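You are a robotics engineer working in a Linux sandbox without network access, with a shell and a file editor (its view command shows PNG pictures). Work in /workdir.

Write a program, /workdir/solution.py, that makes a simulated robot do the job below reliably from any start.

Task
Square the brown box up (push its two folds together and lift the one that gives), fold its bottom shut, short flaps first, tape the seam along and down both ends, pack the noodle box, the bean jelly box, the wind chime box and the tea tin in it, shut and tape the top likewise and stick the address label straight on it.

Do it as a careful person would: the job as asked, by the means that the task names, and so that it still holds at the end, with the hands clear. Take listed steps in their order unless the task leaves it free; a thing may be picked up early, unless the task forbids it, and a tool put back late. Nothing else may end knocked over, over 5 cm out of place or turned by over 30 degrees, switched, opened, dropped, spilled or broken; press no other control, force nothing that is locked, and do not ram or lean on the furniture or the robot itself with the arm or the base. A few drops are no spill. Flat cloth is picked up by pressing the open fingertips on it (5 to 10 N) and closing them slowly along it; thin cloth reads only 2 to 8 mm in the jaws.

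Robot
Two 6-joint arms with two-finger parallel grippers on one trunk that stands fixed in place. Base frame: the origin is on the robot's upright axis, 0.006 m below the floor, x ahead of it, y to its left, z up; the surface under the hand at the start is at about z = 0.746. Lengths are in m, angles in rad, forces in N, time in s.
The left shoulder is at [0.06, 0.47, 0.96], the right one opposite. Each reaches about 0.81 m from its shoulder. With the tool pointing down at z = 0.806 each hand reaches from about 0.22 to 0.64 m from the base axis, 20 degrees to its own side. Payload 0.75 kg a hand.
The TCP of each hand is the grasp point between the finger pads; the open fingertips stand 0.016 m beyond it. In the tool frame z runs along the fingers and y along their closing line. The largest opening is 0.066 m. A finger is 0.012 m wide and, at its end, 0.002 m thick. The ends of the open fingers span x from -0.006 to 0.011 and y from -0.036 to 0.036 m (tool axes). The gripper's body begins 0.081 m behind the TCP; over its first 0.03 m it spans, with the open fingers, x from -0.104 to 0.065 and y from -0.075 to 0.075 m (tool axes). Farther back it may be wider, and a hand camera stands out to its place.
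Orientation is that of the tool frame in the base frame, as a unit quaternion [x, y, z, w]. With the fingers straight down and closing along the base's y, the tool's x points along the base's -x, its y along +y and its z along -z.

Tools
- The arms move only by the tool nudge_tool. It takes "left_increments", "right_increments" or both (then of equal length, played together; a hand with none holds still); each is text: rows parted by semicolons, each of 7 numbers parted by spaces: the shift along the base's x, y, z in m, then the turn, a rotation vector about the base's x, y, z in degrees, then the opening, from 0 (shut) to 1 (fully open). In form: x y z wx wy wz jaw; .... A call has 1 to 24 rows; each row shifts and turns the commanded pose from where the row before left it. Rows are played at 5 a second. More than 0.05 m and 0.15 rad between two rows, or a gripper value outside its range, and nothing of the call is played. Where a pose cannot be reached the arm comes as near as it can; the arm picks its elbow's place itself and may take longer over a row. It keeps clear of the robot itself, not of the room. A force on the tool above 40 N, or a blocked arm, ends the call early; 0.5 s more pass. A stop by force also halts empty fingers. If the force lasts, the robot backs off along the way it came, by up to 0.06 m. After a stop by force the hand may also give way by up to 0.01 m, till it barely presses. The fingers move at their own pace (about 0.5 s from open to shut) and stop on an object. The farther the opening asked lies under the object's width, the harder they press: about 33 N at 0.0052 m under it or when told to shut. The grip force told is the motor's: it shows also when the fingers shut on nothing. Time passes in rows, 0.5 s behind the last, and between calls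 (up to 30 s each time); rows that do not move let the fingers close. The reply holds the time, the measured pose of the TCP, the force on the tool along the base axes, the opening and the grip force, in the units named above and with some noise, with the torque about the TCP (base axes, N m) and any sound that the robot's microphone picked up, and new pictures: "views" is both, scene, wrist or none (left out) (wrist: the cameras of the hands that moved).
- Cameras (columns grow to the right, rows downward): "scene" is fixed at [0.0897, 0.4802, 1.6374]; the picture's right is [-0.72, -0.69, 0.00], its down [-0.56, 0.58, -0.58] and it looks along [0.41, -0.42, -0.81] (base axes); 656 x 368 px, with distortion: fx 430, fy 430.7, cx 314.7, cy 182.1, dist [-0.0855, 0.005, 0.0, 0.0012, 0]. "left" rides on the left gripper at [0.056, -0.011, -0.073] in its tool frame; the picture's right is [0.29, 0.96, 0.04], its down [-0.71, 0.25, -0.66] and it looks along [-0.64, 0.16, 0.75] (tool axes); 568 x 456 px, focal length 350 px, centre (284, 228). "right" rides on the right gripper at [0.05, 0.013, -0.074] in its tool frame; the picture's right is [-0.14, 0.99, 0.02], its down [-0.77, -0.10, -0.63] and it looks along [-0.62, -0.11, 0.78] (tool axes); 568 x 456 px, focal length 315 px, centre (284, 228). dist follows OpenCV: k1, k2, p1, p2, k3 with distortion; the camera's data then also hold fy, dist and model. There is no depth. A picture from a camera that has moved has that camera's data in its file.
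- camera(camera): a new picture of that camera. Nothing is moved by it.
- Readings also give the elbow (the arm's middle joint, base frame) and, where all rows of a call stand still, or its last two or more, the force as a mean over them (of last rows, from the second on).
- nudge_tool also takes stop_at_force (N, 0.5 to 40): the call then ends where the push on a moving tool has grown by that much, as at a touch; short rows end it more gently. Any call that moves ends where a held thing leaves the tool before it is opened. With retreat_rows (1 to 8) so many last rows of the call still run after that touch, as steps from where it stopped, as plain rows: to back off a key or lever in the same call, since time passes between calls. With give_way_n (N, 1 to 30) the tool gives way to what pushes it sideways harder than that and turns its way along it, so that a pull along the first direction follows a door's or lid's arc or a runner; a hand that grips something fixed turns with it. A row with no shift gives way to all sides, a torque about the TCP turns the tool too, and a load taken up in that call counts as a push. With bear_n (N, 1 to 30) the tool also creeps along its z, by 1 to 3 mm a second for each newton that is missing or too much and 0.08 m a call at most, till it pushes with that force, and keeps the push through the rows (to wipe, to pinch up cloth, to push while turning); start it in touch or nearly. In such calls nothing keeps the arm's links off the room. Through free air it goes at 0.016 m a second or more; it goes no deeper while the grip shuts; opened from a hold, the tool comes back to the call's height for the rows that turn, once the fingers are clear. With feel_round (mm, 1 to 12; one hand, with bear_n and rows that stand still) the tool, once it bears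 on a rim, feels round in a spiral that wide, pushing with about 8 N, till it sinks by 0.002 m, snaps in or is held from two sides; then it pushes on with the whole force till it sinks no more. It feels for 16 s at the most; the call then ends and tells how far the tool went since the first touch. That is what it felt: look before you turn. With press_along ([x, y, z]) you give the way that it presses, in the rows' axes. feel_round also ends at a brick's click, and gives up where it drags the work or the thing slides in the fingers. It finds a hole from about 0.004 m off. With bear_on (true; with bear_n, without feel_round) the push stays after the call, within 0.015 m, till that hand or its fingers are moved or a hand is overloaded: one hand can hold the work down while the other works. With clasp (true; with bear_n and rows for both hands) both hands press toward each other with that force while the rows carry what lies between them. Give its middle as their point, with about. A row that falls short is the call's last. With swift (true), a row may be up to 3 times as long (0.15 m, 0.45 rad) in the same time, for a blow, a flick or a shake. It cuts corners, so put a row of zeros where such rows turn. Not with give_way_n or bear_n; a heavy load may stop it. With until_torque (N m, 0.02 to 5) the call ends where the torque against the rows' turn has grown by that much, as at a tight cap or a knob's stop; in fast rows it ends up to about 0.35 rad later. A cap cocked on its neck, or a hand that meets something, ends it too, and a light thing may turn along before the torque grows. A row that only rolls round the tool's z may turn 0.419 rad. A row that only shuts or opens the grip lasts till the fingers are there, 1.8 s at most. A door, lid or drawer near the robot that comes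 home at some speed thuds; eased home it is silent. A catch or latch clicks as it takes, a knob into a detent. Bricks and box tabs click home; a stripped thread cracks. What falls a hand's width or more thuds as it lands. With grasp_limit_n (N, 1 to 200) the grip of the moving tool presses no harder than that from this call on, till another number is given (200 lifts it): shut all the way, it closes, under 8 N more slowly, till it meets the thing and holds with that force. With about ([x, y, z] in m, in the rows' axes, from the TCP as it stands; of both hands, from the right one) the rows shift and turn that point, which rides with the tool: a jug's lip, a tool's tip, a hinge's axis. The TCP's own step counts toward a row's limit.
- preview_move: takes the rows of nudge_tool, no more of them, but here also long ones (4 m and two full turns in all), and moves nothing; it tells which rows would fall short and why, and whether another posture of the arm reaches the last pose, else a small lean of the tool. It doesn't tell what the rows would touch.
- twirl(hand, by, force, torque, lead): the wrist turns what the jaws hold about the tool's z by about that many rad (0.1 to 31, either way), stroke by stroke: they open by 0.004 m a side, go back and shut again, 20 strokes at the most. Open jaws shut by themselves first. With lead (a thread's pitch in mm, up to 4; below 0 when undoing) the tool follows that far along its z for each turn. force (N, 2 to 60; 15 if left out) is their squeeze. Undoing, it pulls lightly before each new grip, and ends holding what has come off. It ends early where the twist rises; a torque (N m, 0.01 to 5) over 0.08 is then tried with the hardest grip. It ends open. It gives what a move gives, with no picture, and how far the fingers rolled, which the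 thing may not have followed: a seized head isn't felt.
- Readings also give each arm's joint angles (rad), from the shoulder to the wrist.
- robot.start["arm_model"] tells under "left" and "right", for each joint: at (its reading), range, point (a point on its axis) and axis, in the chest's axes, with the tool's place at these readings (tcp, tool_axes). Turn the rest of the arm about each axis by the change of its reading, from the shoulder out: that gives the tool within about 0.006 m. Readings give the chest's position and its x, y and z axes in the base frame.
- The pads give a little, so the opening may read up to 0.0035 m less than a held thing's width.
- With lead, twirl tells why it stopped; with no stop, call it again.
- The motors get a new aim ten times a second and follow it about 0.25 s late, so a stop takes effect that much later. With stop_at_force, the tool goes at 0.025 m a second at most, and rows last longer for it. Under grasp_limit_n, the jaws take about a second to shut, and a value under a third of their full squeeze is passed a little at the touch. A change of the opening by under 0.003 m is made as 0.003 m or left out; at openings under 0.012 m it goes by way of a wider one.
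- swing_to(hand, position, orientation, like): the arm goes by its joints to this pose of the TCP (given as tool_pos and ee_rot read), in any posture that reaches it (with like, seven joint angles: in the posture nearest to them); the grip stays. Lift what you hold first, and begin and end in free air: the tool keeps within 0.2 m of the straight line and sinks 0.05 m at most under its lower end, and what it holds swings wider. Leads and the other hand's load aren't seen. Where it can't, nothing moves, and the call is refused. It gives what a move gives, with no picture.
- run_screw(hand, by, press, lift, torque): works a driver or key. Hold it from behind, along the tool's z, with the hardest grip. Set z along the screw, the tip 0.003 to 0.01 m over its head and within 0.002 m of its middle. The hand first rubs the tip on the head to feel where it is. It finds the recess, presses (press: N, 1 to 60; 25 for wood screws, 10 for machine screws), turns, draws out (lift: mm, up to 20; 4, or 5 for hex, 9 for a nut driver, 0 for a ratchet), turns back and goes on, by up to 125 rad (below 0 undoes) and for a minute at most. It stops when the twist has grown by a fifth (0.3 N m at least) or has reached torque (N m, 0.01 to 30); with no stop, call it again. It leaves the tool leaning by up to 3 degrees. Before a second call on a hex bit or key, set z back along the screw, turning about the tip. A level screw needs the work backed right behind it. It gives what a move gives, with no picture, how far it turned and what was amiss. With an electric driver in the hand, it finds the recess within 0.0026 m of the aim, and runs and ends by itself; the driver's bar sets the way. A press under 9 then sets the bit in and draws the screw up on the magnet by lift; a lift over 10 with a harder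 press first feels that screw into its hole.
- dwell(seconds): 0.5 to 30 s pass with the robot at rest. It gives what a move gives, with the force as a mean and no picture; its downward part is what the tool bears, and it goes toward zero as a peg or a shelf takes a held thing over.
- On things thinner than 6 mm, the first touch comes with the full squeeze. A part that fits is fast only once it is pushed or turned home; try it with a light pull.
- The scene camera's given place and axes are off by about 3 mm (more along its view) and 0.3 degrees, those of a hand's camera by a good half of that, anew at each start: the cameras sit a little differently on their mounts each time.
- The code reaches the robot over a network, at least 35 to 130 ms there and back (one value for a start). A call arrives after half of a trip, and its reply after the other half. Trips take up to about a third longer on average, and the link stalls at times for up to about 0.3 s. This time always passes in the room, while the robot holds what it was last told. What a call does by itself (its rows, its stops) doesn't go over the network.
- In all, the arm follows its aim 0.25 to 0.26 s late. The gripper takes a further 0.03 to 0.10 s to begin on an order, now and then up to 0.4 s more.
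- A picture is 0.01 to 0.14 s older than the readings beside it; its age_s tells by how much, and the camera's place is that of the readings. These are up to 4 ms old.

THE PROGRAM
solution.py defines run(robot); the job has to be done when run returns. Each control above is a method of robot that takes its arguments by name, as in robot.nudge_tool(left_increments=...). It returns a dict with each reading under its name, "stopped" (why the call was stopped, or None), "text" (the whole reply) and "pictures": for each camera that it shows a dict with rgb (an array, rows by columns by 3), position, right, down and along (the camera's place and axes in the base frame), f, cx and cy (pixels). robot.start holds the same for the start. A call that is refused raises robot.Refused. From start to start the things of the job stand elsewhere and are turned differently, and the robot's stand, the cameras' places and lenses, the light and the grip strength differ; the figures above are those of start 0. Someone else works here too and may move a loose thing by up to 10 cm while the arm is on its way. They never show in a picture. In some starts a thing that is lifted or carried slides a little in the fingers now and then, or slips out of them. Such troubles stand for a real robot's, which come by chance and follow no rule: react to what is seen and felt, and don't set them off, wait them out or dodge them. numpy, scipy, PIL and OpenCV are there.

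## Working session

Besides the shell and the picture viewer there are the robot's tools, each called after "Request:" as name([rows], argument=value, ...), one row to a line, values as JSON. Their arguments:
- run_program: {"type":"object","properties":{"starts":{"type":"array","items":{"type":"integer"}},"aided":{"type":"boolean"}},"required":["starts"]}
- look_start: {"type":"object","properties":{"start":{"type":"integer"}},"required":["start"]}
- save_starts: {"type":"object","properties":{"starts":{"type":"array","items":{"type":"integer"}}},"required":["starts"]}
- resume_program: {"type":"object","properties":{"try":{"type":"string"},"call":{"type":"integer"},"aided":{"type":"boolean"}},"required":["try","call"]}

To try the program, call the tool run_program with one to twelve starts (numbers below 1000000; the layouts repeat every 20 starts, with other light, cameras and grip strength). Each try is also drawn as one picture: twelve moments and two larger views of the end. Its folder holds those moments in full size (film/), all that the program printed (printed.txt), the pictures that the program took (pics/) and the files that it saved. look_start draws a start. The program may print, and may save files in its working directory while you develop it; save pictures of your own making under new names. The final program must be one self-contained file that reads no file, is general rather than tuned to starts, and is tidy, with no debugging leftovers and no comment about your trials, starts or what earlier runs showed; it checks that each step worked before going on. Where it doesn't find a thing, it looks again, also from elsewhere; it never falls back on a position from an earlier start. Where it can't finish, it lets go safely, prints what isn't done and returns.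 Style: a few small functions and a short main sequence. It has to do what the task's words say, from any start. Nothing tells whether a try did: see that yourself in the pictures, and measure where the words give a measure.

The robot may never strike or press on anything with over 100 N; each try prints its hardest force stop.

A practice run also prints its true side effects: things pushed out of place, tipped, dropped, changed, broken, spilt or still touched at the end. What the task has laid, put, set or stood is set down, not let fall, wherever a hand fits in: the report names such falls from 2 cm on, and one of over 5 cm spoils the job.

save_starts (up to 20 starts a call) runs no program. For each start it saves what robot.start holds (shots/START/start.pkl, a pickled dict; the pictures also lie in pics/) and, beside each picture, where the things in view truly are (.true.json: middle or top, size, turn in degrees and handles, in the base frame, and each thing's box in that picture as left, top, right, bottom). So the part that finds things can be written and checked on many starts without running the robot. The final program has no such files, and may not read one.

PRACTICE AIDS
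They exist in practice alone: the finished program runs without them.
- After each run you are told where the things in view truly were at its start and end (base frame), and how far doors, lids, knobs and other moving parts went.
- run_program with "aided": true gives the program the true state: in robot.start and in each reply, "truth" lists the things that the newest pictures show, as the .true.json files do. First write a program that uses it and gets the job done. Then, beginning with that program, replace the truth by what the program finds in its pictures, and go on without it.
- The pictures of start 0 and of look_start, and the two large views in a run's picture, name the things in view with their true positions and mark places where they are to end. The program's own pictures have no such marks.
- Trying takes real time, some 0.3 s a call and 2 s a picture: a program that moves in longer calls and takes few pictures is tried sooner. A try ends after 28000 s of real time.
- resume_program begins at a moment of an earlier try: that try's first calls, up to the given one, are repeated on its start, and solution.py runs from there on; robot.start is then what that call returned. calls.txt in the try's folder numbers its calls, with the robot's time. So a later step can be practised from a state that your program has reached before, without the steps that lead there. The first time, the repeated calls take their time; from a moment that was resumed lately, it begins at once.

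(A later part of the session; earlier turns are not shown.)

```bash
cd /workdir && cat dev/main_runner.py && cat dev/lab.py && cat dev/tr.py && cat st.sh tl.sh dry.sh logs.sh && cat dev/ed.py
```

```text
import sys; sys.path.insert(0,'/workdir/dev')
from tr import *
steps=dict(survey=Bench.survey,lay=lay_out_goods,square=square_up,stand=lambda b:roll_box(b,on_work_spot(b,ACROSS)),short=fold_short_flaps,turn=lambda b:take_by_flaps(b,{b.right:3},on_work_spot(b,ASLANT)),
 long=fold_long_flaps,see=tape_seam,flip=flip,spread=spread_flaps,noodles=lambda b:again(b,pack,NOODLES),jelly=lambda b:again(b,pack,JELLY),chime=lambda b:again(b,pack,CHIME),tin=lambda b:again(b,pack,TIN),
 top=shut_top,tape2=tape_seam,label=stick_label)
#TRACE.update(every=4)
run=runner(steps,'label')
"""Development helpers: loads src/*.py into this namespace, logs, truth."""
import glob, pickle, sys, traceback
for _f in sorted(glob.glob('/workdir/src/*.py')):
    exec(compile(open(_f).read(), _f, 'exec'))
np.set_printoptions(precision=3, suppress=True, linewidth=200)
_log = None; DRY = False
def log(*a):
    global _log
    if _log is None: _log = open('log.txt', 'a')
    print(*a, file=_log, flush=True)
STD = ('clock','left_','right_','chest','left joints','right joints')
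class Spy:
    """Counts calls and logs anything unusual in replies."""
    def __init__(s, robot, n=0): s._r = robot; s.n = n; s.start = robot.start; s.Refused = robot.Refused; s.truth = {}
    def __getattr__(s, name):
        def call(**kw):
            s.n += 1
            r = getattr(s._r, name)(**kw)
            extra = [l for l in r['text'].split('\n') if not l.startswith(STD+('stops so far',)) and l != 'taken']
            if 'left_torque' in r: print(s.n,r['clock'],*[v for a in('left','right') for k in('_joint angles','_contact_force','_torque') for v in r[a+k]],file=open('readings.txt','a'))
            if extra: log('  #', s.n, *extra)
            if r['pictures'] and 'truth' in r: s.fresh = {t['name']: t for t in r['truth']}; s.truth.update(s.fresh)
            return r
        return call
def box_state(spy, cams=('scene',)):
    T = {}
    for c in cams: spy.camera(camera=c); T.update(spy.fresh)
    s = ' '.join(''.join(w[0] for w in n.split()[2:]) + '=%.0f' % t['now'] for n, t in sorted(T.items(), key=lambda k: k[0].split()[::-1]) if 'now' in t)
    b = T.get('brown box'); i = T.get('brown box inside')
    return f"[{spy.n}] {s} | " + (f"{b['centre']} {b['yaw']} {b['tilt']}" if b else '') + (f" in {i['top']} {i['yaw']}" if i else '')
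def err(arm): return ((arm.at - arm.aim)[:3, 3] * 1000).round(1)
def ortho(v, T, xr, yr, res=0.0004, grid=0.02):
    """Picture resampled on the xy plane of pose T, x to the right and y up, with a grid."""
    xs = np.arange(*xr, res); ys = np.arange(*yr, res)[::-1]
    G = np.stack([*np.meshgrid(xs, ys), np.zeros((len(ys), len(xs)))], -1)
    im = np.nan_to_num(v.sample(v.project(apply(T, G)))).astype(np.uint8)[..., ::-1].copy()
    if grid:
        o = im.copy()
        for g in np.arange(np.ceil(xr[0]/grid), xr[1]/grid) * grid:
            c = int((g - xr[0]) / res); cv2.line(o, (c, 0), (c, len(ys)), (0, 255, 0) if abs(g) > 1e-6 else (0, 0, 255))
        for g in np.arange(np.ceil(yr[0]/grid), yr[1]/grid) * grid:
            r = int((ys[0] - g) / res); cv2.line(o, (0, r), (len(xs), r), (0, 255, 0) if abs(g) > 1e-6 else (0, 0, 255))
        im = cv2.addWeighted(im, 0.7, o, 0.3, 0)
        for g in np.arange(np.ceil(xr[0]/grid), xr[1]/grid) * grid: cv2.putText(im, '%d' % round(g*1000), (int((g - xr[0]) / res) + 1, 10), 0, 0.35, (0, 0, 255))
        for g in np.arange(np.ceil(yr[0]/grid), yr[1]/grid) * grid: cv2.putText(im, '%d' % round(g*1000), (1, int((ys[0] - g) / res) - 1), 0, 0.35, (0, 0, 255))
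    return im
import os
KINDS={k.name:k for k in (NOODLES,JELLY,CHIME,TIN,GUN,LABEL)}
class _P(pickle.Pickler):
    def persistent_id(s,o): return o.name if isinstance(o,Kind) else 'robot' if isinstance(o,Spy) else None
def unpickle(f,spy=None):
    u=pickle.Unpickler(open(f,'rb')); u.persistent_load=lambda n:KINDS.get(n,spy); return u.load()
def dump(o,f): _P(open(f,'wb')).dump(o)
def save(b, name):
    """Checkpoint: resume with resume_program(try, call=n)."""
    spy = b.robot; r = b.call('dwell',seconds=0.5)
    print(name, os.path.basename(os.getcwd()), spy.n, key(r), file=open('/workdir/ckpt/index.txt', 'a'))
    dump((b, spy.n, spy.truth, name), '/workdir/ckpt/%s.pkl' % key(r))
    log('CKPT', name, os.path.basename(os.getcwd()), spy.n, 't=%.0f'%r['clock'])
def key(r): return '%.1f_%.4f_%.4f_%.4f' % (r['clock'], sum(r['left_tool_pos']), sum(r['right_tool_pos']), sum(r['left_joint angles'])+sum(r['right_joint angles']))
def load(robot):
    k = vec(*map(float, key(robot.start).split('_')))
    f = min(glob.glob('/workdir/ckpt/*.pkl'), key=lambda f: norm((vec(*map(float, os.path.basename(f)[:-4].split('_'))) - k) * (0.0001, 1, 1, .3)))
    spy=Spy(robot); b, spy.n, spy.truth, name = unpickle(f,spy)
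    if norm(k-vec(*map(float, os.path.basename(f)[:-4].split('_'))))>.01: log('loaded', f, key(robot.start))
    for a in b.arms: a.read(robot.start)
    return b, name
def guard(f):
    def run(robot):
        try: f(robot)
        except Exception as e: log('FAIL',repr(e)[:200],'>'.join(f'{x.name}:{x.lineno}' for x in traceback.extract_tb(e.__traceback__) if '/src/' in x.filename or not isinstance(e,Trouble)))
    return run
def thing(spy,name):
    t=spy.truth.get(name,{}); return {k:t[k] for k in ('centre','yaw','tilt','handles','size') if k in t}
ROLLER0=vec(.1415,-.0505,.029)
def true_gun_in_hand(spy,R):
    """tool pose in the gun frame"""
    spy.camera(camera='right'); t=spy.truth['red tape gun']; c,h=apply(inv(R.at),[t['centre'],t['handles'][0]])
    x=unit((c-h)*(1,0,1)); T=pose((c[0],0.017,c[2]),np.column_stack([x,Y,np.cross(x,Y)]))@shift(0,0,-.029)
    return inv(T)
def true_flat(spy,name,cam='scene'):
    spy.camera(camera=cam); t=spy.truth[name]; return level(*t['centre'][:2],t['foot_top_z'][0],t['yaw'])
def true_box(spy,cams=('scene',)):
    """frame: x left->right wall, y front->back, z toward the bottom flaps; returns T, a"""
    T={}
    for c in dict.fromkeys(cams+('left','right')):
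        if c in cams or sum('brown box' in n for n in T)<5: spy.camera(camera=c); T.update(spy.fresh)
    if sum('brown box' in n for n in T)<3: return BASE,np.nan
    walls={k:T['brown box %s wall'%k] for k in ('left','right','back') if 'brown box %s wall'%k in T}
    a=np.mean([180-w['now'] if k=='back' else w['now'] for k,w in walls.items()]) if walls else 90
    s=vec(cos(a),sin(a),0); n=vec(sin(a),-cos(a),0)
    mid={'front':-.08*s-.002*Y,'back':.08*s+.002*Y,'left':-.115*X-.002*n,'right':.115*X+.002*n}
    P=[(mid['front'],T['brown box']['centre'])] if 'brown box' in T else []
    P+=[(mid[k],w['centre']) for k,w in walls.items()]
    for k in mid:
        for e,sg in (('bottom',1),('top',-1)):
            f=T.get(f'brown box {k} {e} flap')
            if f: P.append((mid[k]+sg*Z*(.0505 if k in('front','back') else .0465),f['pivot']))
    A,Bm=np.array(P).transpose(1,0,2); Rm=Rotation.align_vectors(Bm-Bm.mean(0),A-A.mean(0))[0].as_matrix()
    return pose(Bm.mean(0)-Rm@A.mean(0),Rm),a
def ptxt(T): return f"{T[:3,3].round(3)} yaw {yaw_of(T):.1f} up {T[2,:3].round(2)}"
"""Wraps the program's functions so that they log against the truth."""
import sys,time; sys.path.insert(0,'/workdir/dev')
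import lab; from lab import *
TRUE={'noodle box':('noodle box',90,180),'bean jelly box':('bean jelly box',90,180),'wind chime box':('wind chime box',0,90),'tea tin':('tea tin',0,1e-3),'tape gun':('red tape gun',0,360),'address label':('address label',0,360)}
def wrapm(owner,name):
    def deco(f):
        old=getattr(owner,name); setattr(owner,name,lambda *a,**k:f(old,*a,**k))
    return deco
def off(b,t):
    n,dy,per=TRUE[t.kind.name]; tr=b.robot.truth.get(n)
    return f"{n.split()[-2]} {np.r_[(t.T[:2,3]-tr['centre'][:2])*1e3,wrap(yaw_of(t.T)-tr['yaw']-dy,per)].round().astype(int)}" if tr else n
def short(c): return ' '.join(f"{k[:4]}={v:.3g}" if np.isscalar(v) else '' for k,v in (c or {}).items())
LAST={}
lab.print=lambda *a,**k: print(*a,**k) if k else log('  >',*[np.round(x,4) if isinstance(x,(float,np.ndarray)) else x for x in a])
@wrapm(lab,'fit')
def _(old,views,blocks_of,guess,doubt,colour,hidden,*a,**k):
    r=old(views,blocks_of,guess,doubt,colour,hidden,*a,**k); LAST.setdefault('fits',[]).append((r,views,blocks_of(r.values),hidden)); return r
def keep(b,tag):
    F=LAST.pop('fits',[])
    if F: r,views,blocks,hidden=max(F,key=lambda f:f[0].share); dump((r,[strip(v) for v in views],blocks,b),'fit_%03d_%s.pkl'%(b.robot.n,tag))
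    return [int(f[0].share*100) for f in F]
def strip(v):
    w=View.__new__(View); w.__dict__={k:x for k,x in v.__dict__.items() if k not in('rgb','tint','lightness')}; return w
@wrapm(Bench,'locate')
def _(old,b,kind,views,near=None):
    LAST.pop('fits',0); t,s=old(b,kind,views,near); log('  locate',off(b,t),'%.2f'%s,'near' if near else '')
    if near or s<.6: keep(b,kind.name.split()[-2])
    return t,s
@wrapm(Bench,'calibrate')
def _(old,b,views):
    r=old(b,views); from data import true_flatbox
    if b.robot.truth: log('  cal',((r.values[:4]-true_flatbox(b.robot.truth))*(1e3,1e3,1e3,1)).round(1),'%.2f'%r.share)
    dump(([strip(v) for v in views],b,b.robot.truth),'scan.pkl'); keep(b,'cal'); return r
@wrapm(Bench,'find_box')
def _(old,b,*a,**k):
    LAST.pop('fits',0); before=b.box
    try: return old(b,*a,**k)
    finally:
        s=f"  box {keep(b,'box')} moved {((b.box.T-before.T)[:2,3]*1e3).round()} {wrap(yaw_of(b.box.T)-yaw_of(before.T)):.0f} c={b.box.corner:.0f} {b.box.upper.round().astype(int)}"
        if b.robot.truth:
            T,c=true_box(b.robot); s+=f" err {((b.box.T-T)[:3,3]*1e3).round()} {wrap(yaw_of(b.box.T)-yaw_of(T),180):.1f} "+flaps_txt(b.robot.truth)
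        log(s)
def flaps_txt(T):
    g=lambda n:'%.0f'%T[n]['now'] if n in T else '?'
    return 'c='+g('brown box left wall')+''.join(f" {e[0]}["+' '.join(g(f'brown box {w} {e} flap') for w in('right','back','left','front'))+']' for e in('bottom','top'))
@wrapm(Motion,'call')
def _(old,m,control,arms=(),**k):
    try: return old(m,control,arms,**k)
    except Trouble as e: log('  !',m.robot.n,str(e)[:150]); raise
def runner(steps,last=None):
    @guard
    def run(robot):
        if robot.start['clock']<.01:
            spy=Spy(robot); spy.truth={t['name']:t for t in robot.start.get('truth',[])}; b=Bench(spy); todo=list(steps)
        else: b,name=load(robot); todo=list(steps)[list(steps).index(name)+1:]
        for name in todo:
            steps[name](b); save(b,name)
            if name==last: break
    return run
@wrapm(Bench,'reach')
def _(old,b,arm,plan):
    if plan.cost>float(os.environ.get('MIN',.7)) or VERBOSE and plan.cost and plan.way and len(plan.way)>1: log(f'  plan {arm.name} {plan.cost:.2f}',short(plan.choice),why(b,arm,plan))
    return old(b,arm,plan)
VERBOSE=False
def why(b,arm,plan):
    if plan.q is None or not plan.way or plan.cost<.3: return ''
    Q=list(itertools.accumulate(plan.way[1:], lambda near, T: arm.ik(T, near), initial=plan.q)); k=int(np.argmax([arm.strain(q) for q in Q]))
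    G=[clearance(arm.hand_points(T,plan.opening),b.room()+[k for k in b.loose() if min(k.gaps(np.array([apply(W,TIP[:3,3]) for W in plan.way])))>0]) for T in plan.way]
    C=[clearance(apply(T,(lambda p:p[p[:,2]<-.03])(hand_skin(round(plan.opening,3)))),b.carton()) for T in plan.way]
    return f"(card {min(C)*1e3:.0f}@{np.argmin(C)} strain {arm.strain(Q[k]):.2f}@{k}/{len(Q)} d={norm(arm.links(Q[k])[1]-arm.shoulder):.3f} q={Q[k].round(1)}; gap {min(G)*1e3:.0f}@{np.argmin(G)})"
@wrapm(Bench,'refine')
def _(old,b,thing,views,*a):
    if a: LAST.pop('fits',0)
    t,s=old(b,thing,views,*a)
    if a: log('  close',off(b,t),'z%.0f'%((t.T[2,3]-b.robot.truth.get(TRUE[t.kind.name][0],{}).get('foot_top_z',[0])[0])*1e3),keep(b,'close'),'change',((t.T-thing.T)[:2,3]*1e3).round(1))
    return t,s
@wrapm(lab,'set_aside')
def _(old,b,kind,points):
    T=b.things[kind].T; log('  set aside',kind.name); old(b,kind,points); log('  by',(b.things[kind].T-T)[:2,3])
@wrapm(lab,'bring_to_hand')
def _(old,b,k,r):
    log('  bring',k.name[:9],b.things[k].T[:2,3].round(2)); old(b,k,r); log('  to',b.things[k].T[:2,3].round(2))
@wrapm(lab,'check_gun')
def _(old,b):
    LAST.pop('fits',0)
    try: old(b)
    finally:
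        if 'fits' in LAST:
            r=max((f[0] for f in LAST['fits']),key=lambda r:r.share); log('  hold',keep(b,'hold'),(r.values*([1e3]*3+[57.3]*3)).round(1))
TRACE={}   # every, cams, upto: split slow moves and log after each part
def tipof(a,T=BASE): return (apply(inv(T)@a.at,TIP[:3,3])*1e3).round().astype(int)
@wrapm(Motion,'move')
def _(old,m,ways,speed=.1):
    n=len(next(iter(ways.values())))
    if not TRACE or speed>=.1: return old(m,ways,speed)
    k=TRACE.get('every',1)
    for i in range(0,n,k):
        old(m,{a:w[i:i+k] for a,w in ways.items()},speed); r=m.call('dwell',seconds=.5)
        T,c=true_box(m.robot,TRACE.get('cams',('scene',)))
        if 'show' in TRACE: log(f'   {min(i+k,n)}/{n} #{m.robot.n}',TRACE['show'](m,T,c,r))
        else: log(f'   {min(i+k,n)}/{n} #{m.robot.n}',flaps_txt(m.robot.truth),T[:3,3].round(3),'%.0f'%yaw_of(T),T[2,:3].round(2),*[f"{a.name[0]}{err(a).round().astype(int)}{np.round(r[a.name+'_contact_force']).astype(int)}" for a in ways])
        TRACE['upto']=TRACE.get('upto',99)-1
        if TRACE['upto']<=0: raise Trouble('trace over')
def show_tape(m,T,c,r):
    T=T@turn(X,180*(T[2,2]<0)); R=m.right; t=m.robot.truth['red tape gun']; H=R.at@inv(grasp(hold_on(Thing(GUN,BASE,GUN.size),180),0)); v=np.subtract(t['centre'],t['handles'][0])@H[:3,:3]
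    tw=np.degrees(np.arctan2(v[1],v[0]))-9.5; dr=np.degrees(v[2]/.095); G=pose(t['centre'],H[:3,:3])@turn(Y,-dr)@turn(Z,tw); P=apply(inv(T)@G,ROLLER.T[:3,3]-(0,0,.029))
    M=apply(inv(m.box.T)@R.at@R.held.T,ROLLER.T[:3,3]); sl=apply(inv(H),apply(G,GUN.hold(0)-(0,0,.029))+(m.box.T-T)[:3,3])-GUN.hold(0)
    I=lambda v:np.round(np.multiply(v,1e3)).astype(int)
    return f"rol {I(P-(0,0,TOP))} mod {I(M-P)} slid {I(sl)} tw {tw:.0f} dr {dr:.0f} tilt {t['tilt']} w {R.width*1e3:.1f} tq {np.dot(r['right_torque'],R.at[:3,2]):.2f} box {I((T-m.box.T)[:2,3])}"
Motion.heard=[]; Arm.busy=False; Arm.held=None
@wrapm(lab,'label_error')
def _(old,b,place,slope):
    LAST.pop('fits',0); E=BASE
    try: E=old(b,place,slope); return E
    finally:
        s=f"  label {keep(b,'label')} {(E[:2,3]*1e3).round()} {yaw_of(E):.1f}"
        if b.robot.truth:
            T,c=true_box(b.robot); T=T@turn(X,180*(T[2,2]<0)); t=b.robot.truth['address label']
            s+=f" true {(apply(inv(T@LABEL_PLACE),t['centre'])*1e3).round()} {wrap(t['yaw']-yaw_of(T@LABEL_PLACE)):.1f} tilt {t['tilt']} {t['foot_top_z']}"
        log(s)
#!/bin/bash
# status of each start in a run
cd /workdir; N=${1:-$(ls runs | tail -1 | cut -c1-3)}
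for d in $(ls -dv runs/${N}_*); do echo "== $(basename $d) $(grep CKPT $d/log.txt | tail -1 | cut -d' ' -f2,4,5) $(grep -o 'heard.*' $d/log.txt | grep -o '[a-z]*' | grep -v 'heard\|rip' | sort | uniq -c | tr -s ' \n' ' ') !$(grep -c '^  !' $d/log.txt)"
grep -q FAIL $d/log.txt && tail -${T:-3} $d/log.txt | grep -v CKPT | tr -s ' ' | cut -c1-${W:-230}; done
./logs.sh $1 | tr -s ' ' | sed 's/\[ /[/g' | awk '/# [0-9]* heard/{sub(/.*heard: /,""); h=h" "$0; next} {print $0 (h?" <"h">":""); h=""}' | cut -c1-${W:-170}
#!/bin/bash
# all layouts on two processors
cd /workdir; export OMP_NUM_THREADS=1 OPENBLAS_NUM_THREADS=1
python3 dev/dry.py "$@" 0 1 2 3 4 5 6 7 8 9 > tmp/d0.txt 2>&1 & python3 dev/dry.py "$@" 10 11 12 13 14 15 16 17 18 19 > tmp/d1.txt 2>&1; wait; cat tmp/d0.txt tmp/d1.txt | sed 's/ q=\[[^]]*\];//g; s/plan //g; s/open=0.0/o/g; s/ d=0.[0-9]*//g; s/t=[0-9]* cpu=//; s/ | /|/g; s/strain/s/g; s/gap 30@0//g; s/card 30@0//g; s/the \([a-z]*\) hand has no room or no reach//' | cut -c1-${W:-400}
#!/bin/bash
# logs of the newest run (all starts)
cd /workdir; N=${1:-$(ls runs | tail -1 | cut -c1-3)}; for d in runs/${N}_*; do echo "== $(basename $d)"; cat $d/log.txt; done
def edit(p,*pairs):
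    import glob; p=p if '/' in p else glob.glob('/workdir/src/'+p+'*.py')[0]
    s=open(p).read()
    for a,b in zip(pairs[::2],pairs[1::2]):
        if isinstance(a,tuple): i=s.index(a[0]); j=s.index(a[1],i) if a[1] else len(s); s=s[:i]+b+s[j:]; continue
        assert s.count(a)==1,(s.count(a),a)
        s=s.replace(a,b)
    open(p,'w').write(s)
```

```bash
cd /workdir && cat src/h_tape.py src/i_label.py
```

```text
# ---------------------------------------------------------------- taping

DOWN_ENDS = 0.049  # how far the roller goes down each end
CANT = 0.035  # of the roller on the ends, which keeps the gun's side plate off the card


def way_to_lift(bench, gun):
    """The way down to the gun's handle and up again. Held flat, the gun would sag in the fingers, so its nose trails on the table."""
    def way_of(opening, spin, pitch):
        way = []
        for tilt in (0, 12, 24, 36, 48):
            move = nose @ turn(np.cross(Z, outward), tilt) @ inv(nose)
            lowest = min(block.corners[:, 2].min() for block in gun.moved(move).blocks())
            T = raised(move @ grasp(hold_on(gun, spin), pitch), gun.T[2, 3] - lowest)
            way.append(shift(-outward * max(norm(apply(T, -HAND * Z) - arm.shoulder) - 0.45, 0) * ramp(tilt, 0, 30)) @ T)
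        return [raised(way[0], ABOVE)] + way + [raised(way[-1], 0.05)]

    arm, nose = bench.right, pose((gun.T @ ROLLER.T)[:3, 3])
    outward = unit((hold_on(gun, 0)[:3, 3] - arm.shoulder) * (1, 1, 0))
    return arm.choose(way_of, bench.loose(GUN), opening=[0.04], spin=GUN.spins, pitch=[0])


def held_out(q, bend):
    """A posture in which the hand points level and the gun cannot sag, with the wrist rolled as in q."""
    return vec(0.3, -0.1, 1.6, -1.4, bend, q[5])


def check_gun(bench):
    """See how the gun sits in the fingers, since it may have slid or sagged in them."""
    def held(values):
        return gun.moved(TIP @ slight(values) @ inv(grasp(hold_on(gun, 180), 0) @ TIP))

    arm, gun, view = bench.right, bench.things[GUN], bench.snap(bench.right)
    neck = view.cover([span(arm.at @ TIP, (-0.007, -0.02, -0.024), (0.015, 0.02, 0.021)).corners]) > 0
    result = max((fit([view], lambda values: held(values).moved(arm.at).body(), vec(0.003, 0, 0, 0, sag, 0),
                      vec(0.008, 0.001, 0.002, 0.01, 0.1, 0.03), GUN.colour, [neck], (40, 20, 10, 5, 3))
                  for sag in (0, -0.2, -0.45)), key=lambda result: result.share)
    if result.share < 0.4:
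        raise Missed("the tape gun does not sit well in the fingers")
    arm.carry(held(result.values * (1, 0, 1, 0, 1, 0)))


def take_gun(bench):
    arm, plan = bench.right, way_to_lift(bench, bench.find(GUN))
    take(bench, arm, GUN, plan)
    bench.go(arm, *plan.way[2:], speed=0.06)
    for bend in (1.6, -0.6):
        bench.travel(arm, held_out(arm.goal, bend), [])
    check_gun(bench)
    return bench.things[GUN]


def put_gun(bench, gun):
    arm, plan = bench.right, way_to_lift(bench, gun)
    q = arm.follow(plan.way, plan.q)[-1]
    bench.reach(arm, plan._replace(q=held_out(q, -0.6), cost=0))
    for posture in (held_out(q, 1.6), q):
        bench.travel(arm, posture, [])
    bench.go(arm, *(raised(T, 0.008) for T in plan.way[:0:-1]), plan.way[1], speed=0.06)
    release(bench, arm, plan.way[1], plan.opening)
    bench.go(arm, plan.way[0])


def hold_beside_seam(bench):
    """Move the left hand from astride the seam to the edge of the box, where the gun can pass it."""
    def way_of(opening, bearing, lean):
        T = tip_at(box.T @ level(-0.01, 0.066, TOP + 0.002, bearing), (0, 0, 0), (-sin(lean), 0, -cos(lean)), -Y)
        return [raised(T, 0.025), T]

    arm, box = bench.left, bench.box
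    lane = span(box.T, (-0.4, -0.2, 0), (0.2, 0.045, 0.4))
    plan = arm.choose(way_of, [lane], opening=[0], bearing=(135, 125, 145, 115), lean=(42, 50, 58))
    bench.go(arm, raised(arm.at, 0.025), speed=0.06)
    arm.opening = plan.opening
    bench.travel(arm, plan.q, bench.carton())
    hold_down(bench, plan.way[1])


def twist_under(torque, squeeze):
    """How far the gun's handle turns between the fingers, which it pries apart."""
    twists = np.arange(20)
    return np.interp(torque, squeeze * (0.025 + 0.022 * sin(twists)) / cos(twists) ** 2, twists)


def run_tape(bench):
    """Roll the tape up the far end, along the seam and down the near end, and part it there."""
    def on_box(x, z, side, lean, force, gap=0.0):
        """The tool pose, the push and the roller's place in the tool frame. The side is 0 on the far end and 90 on top."""
        outward = vec(cos(side), 0, sin(side))
        middle = vec(x, 0, TOP + z) + (ROLLER.size[0] / 2 + gap) * outward
        roller = box.T @ pointing(middle, -Y - CANT * cos(side) * X, X) @ turn(Z, lean)
        twist = twist_under(0.172 * force * (side == 0), arm.squeeze)
        T = roller @ inv(arm.held.T @ ROLLER.T) @ TIP @ turn(Z, twist) @ inv(TIP)
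        return T, -force * box.T[:3, :3] @ outward, (inv(T) @ roller)[:3, 3]

    def roll(stages):
        """Go through the stages, and lead on where the tape's drag keeps the roller from the last one."""
        (T, _, point), (before, _, start) = on_box(*stages[-1]), on_box(*stages[-2])
        ahead, lead = unit(apply(T, point) - apply(before, start)), 0.0
        while lead < 0.025:
            bench.go(arm, *(shift(lead * ahead) @ arm.pressing(*on_box(*stage)) for stage in stages), speed=0.03)
            lag = (apply(T, point) - apply(arm.at, point)) @ ahead
            if lag < 0.005:
                return
            lead, stages = lead + lag, stages[-1:]
        raise Trouble("the tape gun is stuck")

    def up(lean):
        return [[(END, 0.05, 0, lean, 0, 0.03), (END, -DOWN_ENDS, 0, lean, 0, 0.02), (END, -DOWN_ENDS, 0, lean, 0, 0.008)],
                [(END, z, 0, lean, 4.5) for z in np.linspace(-DOWN_ENDS, -0.005, 3)],
                [(END, 0, 0, lean, 0), (END, 0.022, 0, lean, 0)]]

    arm, box = bench.right, bench.box
    onto = [[(END, 0, 90, 2, 0, 0.005), (END - 0.007, 0, 90, 2, 0, 0.005)], [(END - 0.007, 0, 90, 2, 9), (0.075, 0, 90, 0, 11)]]
    along = [[(0.03, 0, 90, 3, 11), (-0.03, 0, 90, 12, 11), (-0.075, 0, 90, 24, 10), (0.006 - END, 0, 90, 36, 8)],
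             [(0.002 - END, 0, 90, 45, 1), (-END, 0, 135, 52, 0, 0.005), (-END, -0.019, 180, 57, 0, 0.006)],
             [(-END, -0.019, 180, 57, 6), (-END, 0.002 - DOWN_ENDS, 180, 52, 6)],
             [(-END, -DOWN_ENDS, 180, 50, 0), (-END, -0.04, 180, 42, 0, 0.02), (-END, 0.07, 180, 30, 0, 0.05)]]
    bench.grip([arm], 0, 24)
    plan = arm.choose(lambda opening, lean: [arm.pressing(*on_box(*stage)) for stage in sum(up(lean) + onto + along, [])],
                      bench.room(), opening=[0], lean=(-3, -10, -20))
    bench.reach(arm, plan)
    for part in (up(plan.choice["lean"]), onto):
        check_gun(bench)
        for stages in part:
            roll(stages)
        bench.grip([arm], 0)
    hold_beside_seam(bench)
    for stages in along:
        roll(stages)


def is_taped(bench):
    """Whether tape is seen all along the seam and well down both ends."""
    def share(views, points):
        grid = apply(box.T, [points + y * Y for y in (-0.045, -0.008, 0.008, 0.045)])
        colours = np.log([sample(np.where(view.hidden()[..., None], np.nan, cv2.blur(view.rgb, (3, 3))), view.project(grid)) + 9
                          for view in views])
        contrast = np.linalg.norm(colours[:, [1, 2]].mean(1) - colours[:, [0, 3]].mean(1), axis=2)
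        print(np.fmax.reduce(contrast).round(2))
        return np.mean(np.fmax.reduce(contrast) > 0.09)

    box, shares, views = bench.find_box(), [], []
    for arm, side in zip(bench.arms, (-20, 55)):
        end = vec(arm.sign * END, 0, TOP)
        views.append(bench.look(arm, apply(box.T, end * 0.6), side, 40, 0.32))
        shares.append(share(views[-1:], np.linspace(end - 0.014 * Z, end - 0.04 * Z, 8)))
    return min(*shares, share(views, np.linspace((-0.105, 0, TOP), (0.105, 0, TOP), 22))) > 0.93


def tape_seam(bench):
    gun = take_gun(bench)
    run_tape(bench)
    bench.go(bench.left, raised(bench.left.at, 0.04))
    bench.left.busy = False
    put_gun(bench, gun)
    if not is_taped(bench):
        raise Trouble("the tape does not lie all along the seam")


# ---------------------------------------------------------------- the label

LABEL_PLACE = level(0, -0.039, TOP, -90)  # on the near flap, along the seam, as the leaflet shows


def on_label(sheet, y, z, pitch, spin):
    """The left hand at the near end of a label, with one finger over it and one under it."""
    return tip_at(sheet, (0, y, z), (0, cos(pitch), -sin(pitch)), spin * Z)


def take_label(bench):
    def way_of(opening, pitch, spin):
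        sheet = bench.things[LABEL].T @ SHEET.T
        return [on_label(sheet, y, z, pitch, spin) for y, z in ((-0.08, 0.075), (-0.075, 0.01), (-0.043, -0.002), (-0.06, 0.02), (-0.1, 0.11))]

    arm = bench.left
    bench.find(LABEL)
    plan = arm.choose(way_of, bench.room() + bench.carton() + bench.loose(LABEL), opening=[0.033], pitch=(25, 32, 40), spin=(1, -1))
    bench.reach(arm, plan)
    bench.go(arm, plan.way[1])
    bench.settle(arm)
    bench.go(arm, plan.way[2], speed=0.04)
    bench.grip([arm], 0)
    bench.go(arm, *plan.way[3:], speed=0.05)
    return plan.choice["spin"]


def label_error(bench, place, slope):
    """How the label lies against its place, with its far end on the box and its near end raised by about that slope."""
    def sheet(values):
        far_end = shift(SHEET.size * Y / 2)
        return [SHEET._replace(T=place @ level(*values[:2], 0.01 * sin(slope), values[2]) @ far_end @ turn(X, -values[3]) @ inv(far_end))]

    for side in (15, -15):
        view = bench.look(bench.right, place[:3, 3], side, 60, 0.3)
        result = fit([view], sheet, vec(0, 0, 0, slope), vec(0.012, 0.012, 10, 0.1 + slope / 10), LABEL.colour, [view.hidden()],
                     (40, 20, 10, 5, 3))
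        if result.share > 0.35:
            return level(*result.values[:2], 0, result.values[2])
    raise Missed("the label is not seen over the box")


def offer_label(bench, place):
    """Bring the label's far end down on its place. The result gives the hand's pose at a point along the label."""
    def hand(y, z):
        return on_label(aim, y, z, 30, spin)

    arm, spin, aim = bench.left, take_label(bench), place
    stages = (-0.05, 0.13), (-0.021, 0.07), (-0.023, 0.055), (-0.03, 0.04), (-0.035, 0.025)
    bench.reach(arm, arm.choose(lambda opening: [hand(*stage) for stage in stages], [], opening=[0]))
    for _ in range(3):
        bench.go(arm, *(hand(*stage) for stage in stages[1:]), speed=0.04)
        error = label_error(bench, place, 18)
        if max(np.abs(vec(*error[:2, 3], yaw_of(error))) / (0.005, 0.012, 2)) < 1:
            return hand
        bench.go(arm, hand(*stages[1]), speed=0.04)
        aim = aim @ inv(error)
    raise Trouble("the label does not come straight")


def stick_label(bench):
    """Hold the label's far end down, draw the fingers off its near end, and press it on all over."""
    def dab(x, y):
        T = tip_at(place, (x, y, 0), (-sin(30), 0, -cos(30)), -Y)
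        return [raised(T, 0.012), T, right.pressing(T, -7 * Z)]

    left, right = bench.arms
    place = bench.box.T @ LABEL_PLACE
    hand = again(bench, offer_label, place)
    above, *down = dab(0, 0.04)
    bench.reach(right, right.choose(lambda opening: [raised(above, 0.05), *down], [], opening=[0]))
    bench.go(right, *down, speed=0.04)
    bench.grip([left], 0.013)
    bench.go(left, hand(-0.047, 0.027), hand(-0.072, 0.03), hand(-0.14, 0.09), speed=0.04)
    for y, x in itertools.product(np.linspace(0.044, -0.044, 5), (-0.02, 0.02)):
        bench.go(right, raised(right.at, 0.01), *dab(x, y), speed=0.05)
    bench.go(right, raised(right.at, 0.05))
    if abs(yaw_of(label_error(bench, bench.find_box().T @ LABEL_PLACE, 0))) > 5:
        raise Trouble("the label is not straight")
```

```bash
cd /workdir && W=200 ./tl.sh 109
```

```text
== 109_start0
 cal [1.4 2.2 0. 0.6] 0.94
 locate noodle [-1 2 0] 0.82 
 locate jelly [-1 2 0] 0.81 
 locate chime [-1 4 1] 0.86 
 locate tea [3 1 0] 0.74 
 locate tape [4 3 1] 0.76 
 locate address [-2 3 0] 0.87 
CKPT survey 109_start0 62 t=101
CKPT lay 109_start0 63 t=110
 set aside noodle box
 locate noodle [-1 2 0] 0.92 near
 close noodle [2 2 0] z-0 [94] change [2.8 -0.1]
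 by [-0.005 0.019]
 plan left 0.95 open=0.04 alon=0 firs=15 back=0 (card 15@15 strain 0.00@0/19 d=0.462 q=[0.5 0.4 1.6 0.3 1. -1.2]; gap 3@9)
 box [92] moved [-2. 4.] -3 c=42 [0 0 0 0] err [2. 2. 0.] 0.6 c=42 b[2 0 0 0] t[-0 0 0 0]
 box [85] moved [-2. -2.] 0 c=89 [0 0 0 0] err [1. 2. 2.] 0.5 c=89 b[1 0 0 0] t[-0 0 0 0]
CKPT square 109_start0 126 t=249
 box [92] moved [-5. 0.] 1 c=89 [1 2 1 -1] err [2. 1. 0.] 0.5 c=89 b[1 0 1 0] t[-0 0 0 0]
CKPT stand 109_start0 141 t=289
 box [91] moved [-0. 1.] 0 c=88 [91 1 90 -1] err [2. 1. 0.] 0.6 c=88 b[90 0 90 0] t[-0 0 0 0]
CKPT short 109_start0 156 t=322
 box [82] moved [-0. -2.] 0 c=88 [93 0 90 1] err [1. 0. 0.] 0.4 c=88 b[90 0 90 -0] t[-0 0 0 1]
CKPT turn 109_start0 174 t=352
 > hold [0.007 0.007 0.021]
FAIL Trouble('the flaps do not lie level') fold_long_flaps:243>hold_seam:248>hold_down:261
== 109_start1
 cal [0.1 4.4 2. 0.3] 0.96
 locate noodle [-2 3 0] 0.92 
 locate jelly [-1 4 0] 0.88 
 locate chime [-2 4 1] 0.94 
 locate tea [1 4 0] 0.64 
 locate tape [4 6 0] 0.70 
 locate address [-1 5 1] 0.88 
CKPT survey 109_start1 62 t=100
CKPT lay 109_start1 63 t=109
 set aside bean jelly box
 locate jelly [-1 4 0] 0.92 near
 close jelly [-2 4 0] z1 [90] change [-0.7 0.2]
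 by [-0.063 0.109]
 box [89] moved [-11. 10.] -2 c=39 [0 0 0 0] err [0. 5. 2.] 0.1 c=39 b[-0 0 -0 1] t[? 0 0 1]
 box [9, 7, 5] moved [0. 0.] 0 c=90 [0 0 0 0] err [6. -120. 36.] 0.4 c=35 b[-0 0 -0 1] t[-0 0 0 1]
FAIL Trouble('the box is not as it should be') square_up:92>overbend:83>find_tube:24>find_box:176
== 109_start2
 cal [-3.4 0.2 1.8 -0.8] 0.95
 locate noodle [-1 -3 0] 0.83 
 locate jelly [0 -3 -1] 0.85 
 locate chime [2 -5 0] 0.90 
 locate tea [-7 1 0] 0.47 
 locate tea [-6 1 0] 0.61 near
 locate tea [-6 1 0] 0.63 near
 locate tape [-5 -1 0] 0.74 
 locate address [0 -5 -1] 0.72 
CKPT survey 109_start2 75 t=122
 bring noodle bo [0.43 0.16]
 locate noodle [0 -3 0] 0.93 near
 close noodle [0 -2 0] z2 [83] change [0.8 0.5]
 # 96 stopped in row 8 (left hand): the force on the tool passed its limit at 40 N (the readings are from after the stop); the commanded pose is now the measured one
 ! 96 a move was cut short: stopped in row 8 (left hand): the force on the tool passed its limit at 40 N (the readings are from after the stop); the command
FAIL Blocked('a move was cut short: stopped in row 8 (left hand): the force on the tool passed its limit at 40 N (the readings are from after the stop); the commanded pose is now the measured one') la
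== 109_start3
 cal [3.4 -0.8 -1. -0. ] 0.95
 locate noodle [4 0 -1] 0.91 
 locate jelly [4 0 0] 0.88 
 locate chime [5 0 0] 0.92 
 locate tea [4 0 0] 0.83 
 locate tape [3 0 0] 0.84 
 locate address [4 0 0] 0.81 
CKPT survey 109_start3 63 t=102
 bring noodle bo [0.47 0.13]
 locate noodle [3 0 -1] 0.94 near
 close noodle [4 0 -1] z-2 [93] change [0.6 0.4]
 # 83 stopped in row 8 (left hand): the force on the tool passed its limit at 40 N (the readings are from after the stop); the commanded pose is now the measured one
 ! 83 a move was cut short: stopped in row 8 (left hand): the force on the tool passed its limit at 40 N (the readings are from after the stop); the command
FAIL Blocked('a move was cut short: stopped in row 8 (left hand): the force on the tool passed its limit at 40 N (the readings are from after the stop); the commanded pose is now the measured one') la
== 109_start4
 cal [3.9 -4.2 1.3 -0.5] 0.96
 locate noodle [7 -3 0] 0.95 
 locate jelly [9 -5 -1] 0.91 
 locate chime [9 -3 -1] 0.89 
 locate tea [1 -4 0] 0.75 
 locate tape [0 -4 -1] 0.77 
 locate address [8 -6 -1] 0.86 
CKPT survey 109_start4 62 t=102
CKPT lay 109_start4 63 t=110
 set aside noodle box
 locate noodle [6 -3 0] 0.94 near
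 close noodle [7 -4 0] z1 [93] change [0.5 -0.9]
 by [-0.014 0.048]
 box [92] moved [-3. -7.] -0 c=38 [0 0 0 0] err [2. -3. 0.] -0.4 c=38 b[1 0 0 0] t[-0 0 0 0]
 box [11, 7, 6] moved [0. 0.] 0 c=90 [0 0 0 0] err [-5. -126. 35.] -1.2 c=35 b[1 0 0 0] t[-0 0 0 0]
FAIL Trouble('the box is not as it should be') square_up:92>overbend:83>find_tube:24>find_box:176
== 109_start5
 cal [-0.1 -1.2 1.2 0.1] 0.93
 locate noodle [-1 -1 0] 0.94 
 locate jelly [-1 -1 0] 0.88 
 locate chime [3 25 -27] 0.59 
 locate tea [0 1 0] 0.55 
 locate tape [0 0 1] 0.79 
 locate address [-1 0 0] 0.90 
CKPT survey 109_start5 63 t=102
CKPT lay 109_start5 64 t=111
 set aside bean jelly box
 locate jelly [-1 -1 0] 0.92 near
 close jelly [-1 -1 0] z1 [90] change [-0.3 0.2]
 by [-0.017 0.063]
 set aside tape gun
 locate tape [0 0 1] 0.68 near
 close tape [-2 -1 1] z1 [69] change [-2.1 -0.8]
 by [0.025 -0.043]
 # 113 stopped in row 9 (left hand): the force on the tool passed its limit at 40 N (the readings are from after the stop); the commanded pose is now the measured one
 ! 113 a move was cut short: stopped in row 9 (left hand): the force on the tool passed its limit at 40 N (the readings are from after the stop); the command
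FAIL Blocked('a move was cut short: stopped in row 9 (left hand): the force on the tool passed its limit at 40 N (the readings are from after the stop); the commanded pose is now the measured one') sq
```

```bash
cd /workdir && cat dev/data.py | head -60; ls runs/109_start5; sed -n '108,114p' runs/109_start5/calls.txt | cut -c1-150; cat dev/dry.py
```

```text
import sys; sys.path.insert(0,'/workdir/dev')
from lab import *
def surveys():
    for f in sorted(glob.glob('/workdir/runs/*/survey.pkl')):
        D=pickle.load(open(f,'rb')); arms={n:Arm(n,D['start']) for n in('left','right')}; V=[]
        for e in D['views']:
            for n,a in arms.items(): a.reading,a.width=e['states'][n]
            v=View(e['pic'],list(arms.values()),arms.get(e['cam'])); v.tag=e['tag']; v.cam=e['cam']; v.truth={t['name']:t for t in e['truth']}; V.append(v)
        yield f.split('/')[-2].split('start')[1],arms,V,D['truth']
def balance(V,z=.74):
    for cam in('scene','left','right'):
        W=[v for v in V if v.cam==cam]; w=np.median(np.vstack([v.table_grey(z) for v in W]),0)
        for v in W: v.white=w
def draw(v,bodies,hidden=None,colour=None,merged=True,zoom=None):
    im=np.ascontiguousarray(v.rgb.clip(0,255).astype(np.uint8)[...,::-1]); h=v.hidden() if hidden is None else hidden
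    im[h]=im[h]*.5+(60,0,60)
    if colour: im=np.uint8(im*.6+colour(v)[...,None]*(0,100,100))
    w,n=outline_points(v,bodies,h,merged); P=v.project(w@np.vstack(bodies))
    if zoom:
        K=v.project(np.vstack(bodies)).clip(-50,700); c=(K.max(0)+K.min(0))/2; s=zoom/(np.ptp(K,axis=0).max()*1.3+10); M=np.array([[s,0,zoom/2-s*c[0]],[0,s,zoom/2-s*c[1]]]); im=cv2.warpAffine(im,M,(zoom,zoom),flags=cv2.INTER_CUBIC); P=P*s+M[:,2]
    for p in P: cv2.circle(im,np.int32(p*8),8,(0,255,0),-1,cv2.LINE_AA,3)
    return im
def sheet(ims,cols,sc=1):
    ims=[cv2.resize(i,None,fx=sc,fy=sc,interpolation=cv2.INTER_AREA) for i in ims]; H=max(i.shape[0] for i in ims);W=max(i.shape[1] for i in ims)
    ims=[np.pad(i,((0,H-i.shape[0]),(0,W-i.shape[1]),(0,0))) for i in ims]
    while len(ims)%cols: ims.append(np.zeros_like(ims[0]))
    cv2.imwrite('/workdir/tmp/a.png',np.vstack([np.hstack(ims[i:i+cols]) for i in range(0,len(ims),cols)]))
def true_flatbox(T):
    P=[(-.08,0,'brown box'),(.0799,0,'brown box back wall'),(-.1151,0,'brown box left wall'),(.115,0,'brown box right wall')]
    for u,w,h in((-.08,'front',.0911),(.0799,'back',.0911),(-.1151,'left',.0872),(.115,'right',.0872)): P+=[(u,h,f'brown box {w} top flap'),(u,-h,f'brown box {w} bottom flap')]
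    P=[p for p in P if p[2] in T]; A=np.array([complex(*p[:2]) for p in P]); B=np.array([complex(*T[p[2]]['centre'][:2]) for p in P])
    r=np.sum((B-B.mean())*np.conj(A-A.mean())); r/=abs(r); c=B.mean()-r*A.mean()
    z=np.mean([T[n]['centre'][2]-d for n,d in(('brown box',.002),('brown box back wall',.0116),('brown box left wall',.0088),('brown box right wall',.0048)) if n in T])
    return vec(c.real,c.imag,z,np.degrees(np.angle(r)))
import json
TRUE={'noodle box':(NOODLES,90),'bean jelly box':(JELLY,90),'wind chime box':(CHIME,0),'tea tin':(TIN,0),'red tape gun':(GUN,0),'address label':(LABEL,0)}
def layouts():
    for s in range(20):
        T={}
        for f in glob.glob(f'/workdir/shots/{s}/pics/*.true.json'):
            J=json.load(open(f)); T.update({t['name']:t for t in (J if isinstance(J,list) else J['things'])})
        for f in glob.glob('/workdir/runs/*/survey.pkl'):
            if int(f.split('/')[-2].split('start')[1])%20==s: T={**pickle.load(open(f,'rb'))['truth'],**T}
        yield s,T
calls.txt
film
film.png
fit_062_cal.pkl
fit_062_chime.pkl
fit_062_tea.pkl
fit_070_jelly.pkl
fit_076_close.pkl
fit_091_tape.pkl
fit_096_close.pkl
log.txt
pics
printed.txt
readings.txt
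scan.pkl
solution.py
108 198.8 s nudge_tool
109 202.9 s nudge_tool
110 204.9 s nudge_tool
111 209.0 s nudge_tool
112 213.1 s nudge_tool
113 215.4 s nudge_tool
"""Kinematics-only run with true places: python3 dev/dry.py first last [layouts]"""
import sys,os,time; sys.path.insert(0,'/workdir/dev'); sys.path.insert(0,'/workdir')
os.makedirs('/workdir/tmp/dry',exist_ok=True); os.chdir('/workdir/tmp/dry')
import lab; from data import *
import solution, tr; tr.TRACE.clear()
tr.log=lambda *a: OUT.append(' '.join(map(str,a)).strip()); tr.VERBOSE='-v' in sys.argv; args=[a for a in sys.argv[1:] if a!='-v']
class Fake:
    class Refused(Exception): pass
    def __init__(s,start): s.start=start; s.state=dict(start); s.t=0; s.n=0; s.truth={}
    def out(s,dt):
        s.t+=dt; s.n+=1
        for a in s.b.arms:
            s.state[a.name+'_joint angles']=np.insert(a.wanted,2,0); s.state[a.name+'_gripper_width']=a.opening; s.state[a.name+'_grasp_force']=22
            if a.opening==0:
                for t in s.b.things.values():
                    if norm(apply(t.T,t.kind.hold(t.size) if t.kind is not LABEL else (0,0,9))-apply(a.aim,TIP[:3,3]))<.035: s.state[a.name+'_gripper_width']=t.blocks()[-1].size[1]
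                if a.cargo: s.state[a.name+'_gripper_width']=a.width
        return dict(s.state,text='',stopped=None)
    def swing_to(s,**k): return s.out(2)
    def nudge_tool(s,**k): return s.out(.6+max(v.count(';')+1 for v in k.values() if isinstance(v,str))/5)
    def dwell(s,seconds): return s.out(seconds)
Bench.snap=lambda b,arm=None: None
Bench.locate=lambda b,kind,views,near=None:(b.things[kind],1)
Bench.refine=lambda b,t,*a:(t,1)
def fb(b,**k):
    for a in b.free_arms():
        b.look(a,b.box.T[:3,3],0,45,.38)
    return b.box
Bench.find_box=fb
if os.path.exists('/workdir/dev/dry_more.py'): exec(open('/workdir/dev/dry_more.py').read())
names=list(solution.steps); QUIET=[]
CACHE=args[0][0]=='+'; args[0]=args[0].lstrip('+')
if ':' in args[0]: first,args[0]=args[0].split(':'); QUIET=names[:names.index(first)]
if 'square' in QUIET: solution.steps['square']=lambda b: setattr(b,'box',lying_carton(*(apply(b.box.T,(.1,0,0))[:2]*(0,1)+(work_spot(b)[0],0)),b.table[2,3],yaw_of(b.box.T),90))
for s,T in layouts():
    if args[1:] and str(s) not in args[1:]: continue
    OUT=[]; f=Fake(pickle.load(open(f'/workdir/shots/{s}/start.pkl','rb'))); b=f.b=Bench(f); p=true_flatbox(T); t0=time.time()
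    b.box=lying_carton(*p,2); b.table=shift(np.clip(p[0]-.16,.235,.325),0,p[2])
    T.setdefault('red tape gun',dict(centre=[p[0]+.04,-.44],yaw=10,size=[0,0,0]))
    for n,(k,dy) in TRUE.items(): b.things[k]=Thing(k,level(*T[n]['centre'][:2],p[2],T[n]['yaw']+dy),vec(*T[n]['size'])[[1,0,2] if dy else [0,1,2]] if len(k.size) else vec())
    b.homes=dict(b.things)
    for a in b.arms: b.swing(a,PARKED)
    try:
        if CACHE: name='load'; b,f.state=unpickle(f'{s}_{QUIET[-1]}.pkl'); b.robot=f; f.b=b
        for name in names[len(QUIET) if CACHE else 1:names.index(args[0])+1]:
            k=len(OUT); solution.steps[name](b)
            b.robot=None; dump((b,{k:v for k,v in f.state.items() if k!='pictures'}),f'{s}_{name}.pkl'); b.robot=f
            if len(OUT)>k: OUT.insert(k,f'[{name}]')
            OUT[:]=[o for o in OUT if not o.startswith('>')]
            if name in QUIET and name!='lay': del OUT[k:]
    except Exception as e: OUT.append(f'FAIL [{name}] {e} @'+'>'.join(x.name for x in traceback.extract_tb(e.__traceback__) if '/src/' in x.filename))
    print(s,'t=%.0f cpu=%.0f'%(f.t,time.time()-t0),' | '.join(OUT),flush=True)
```

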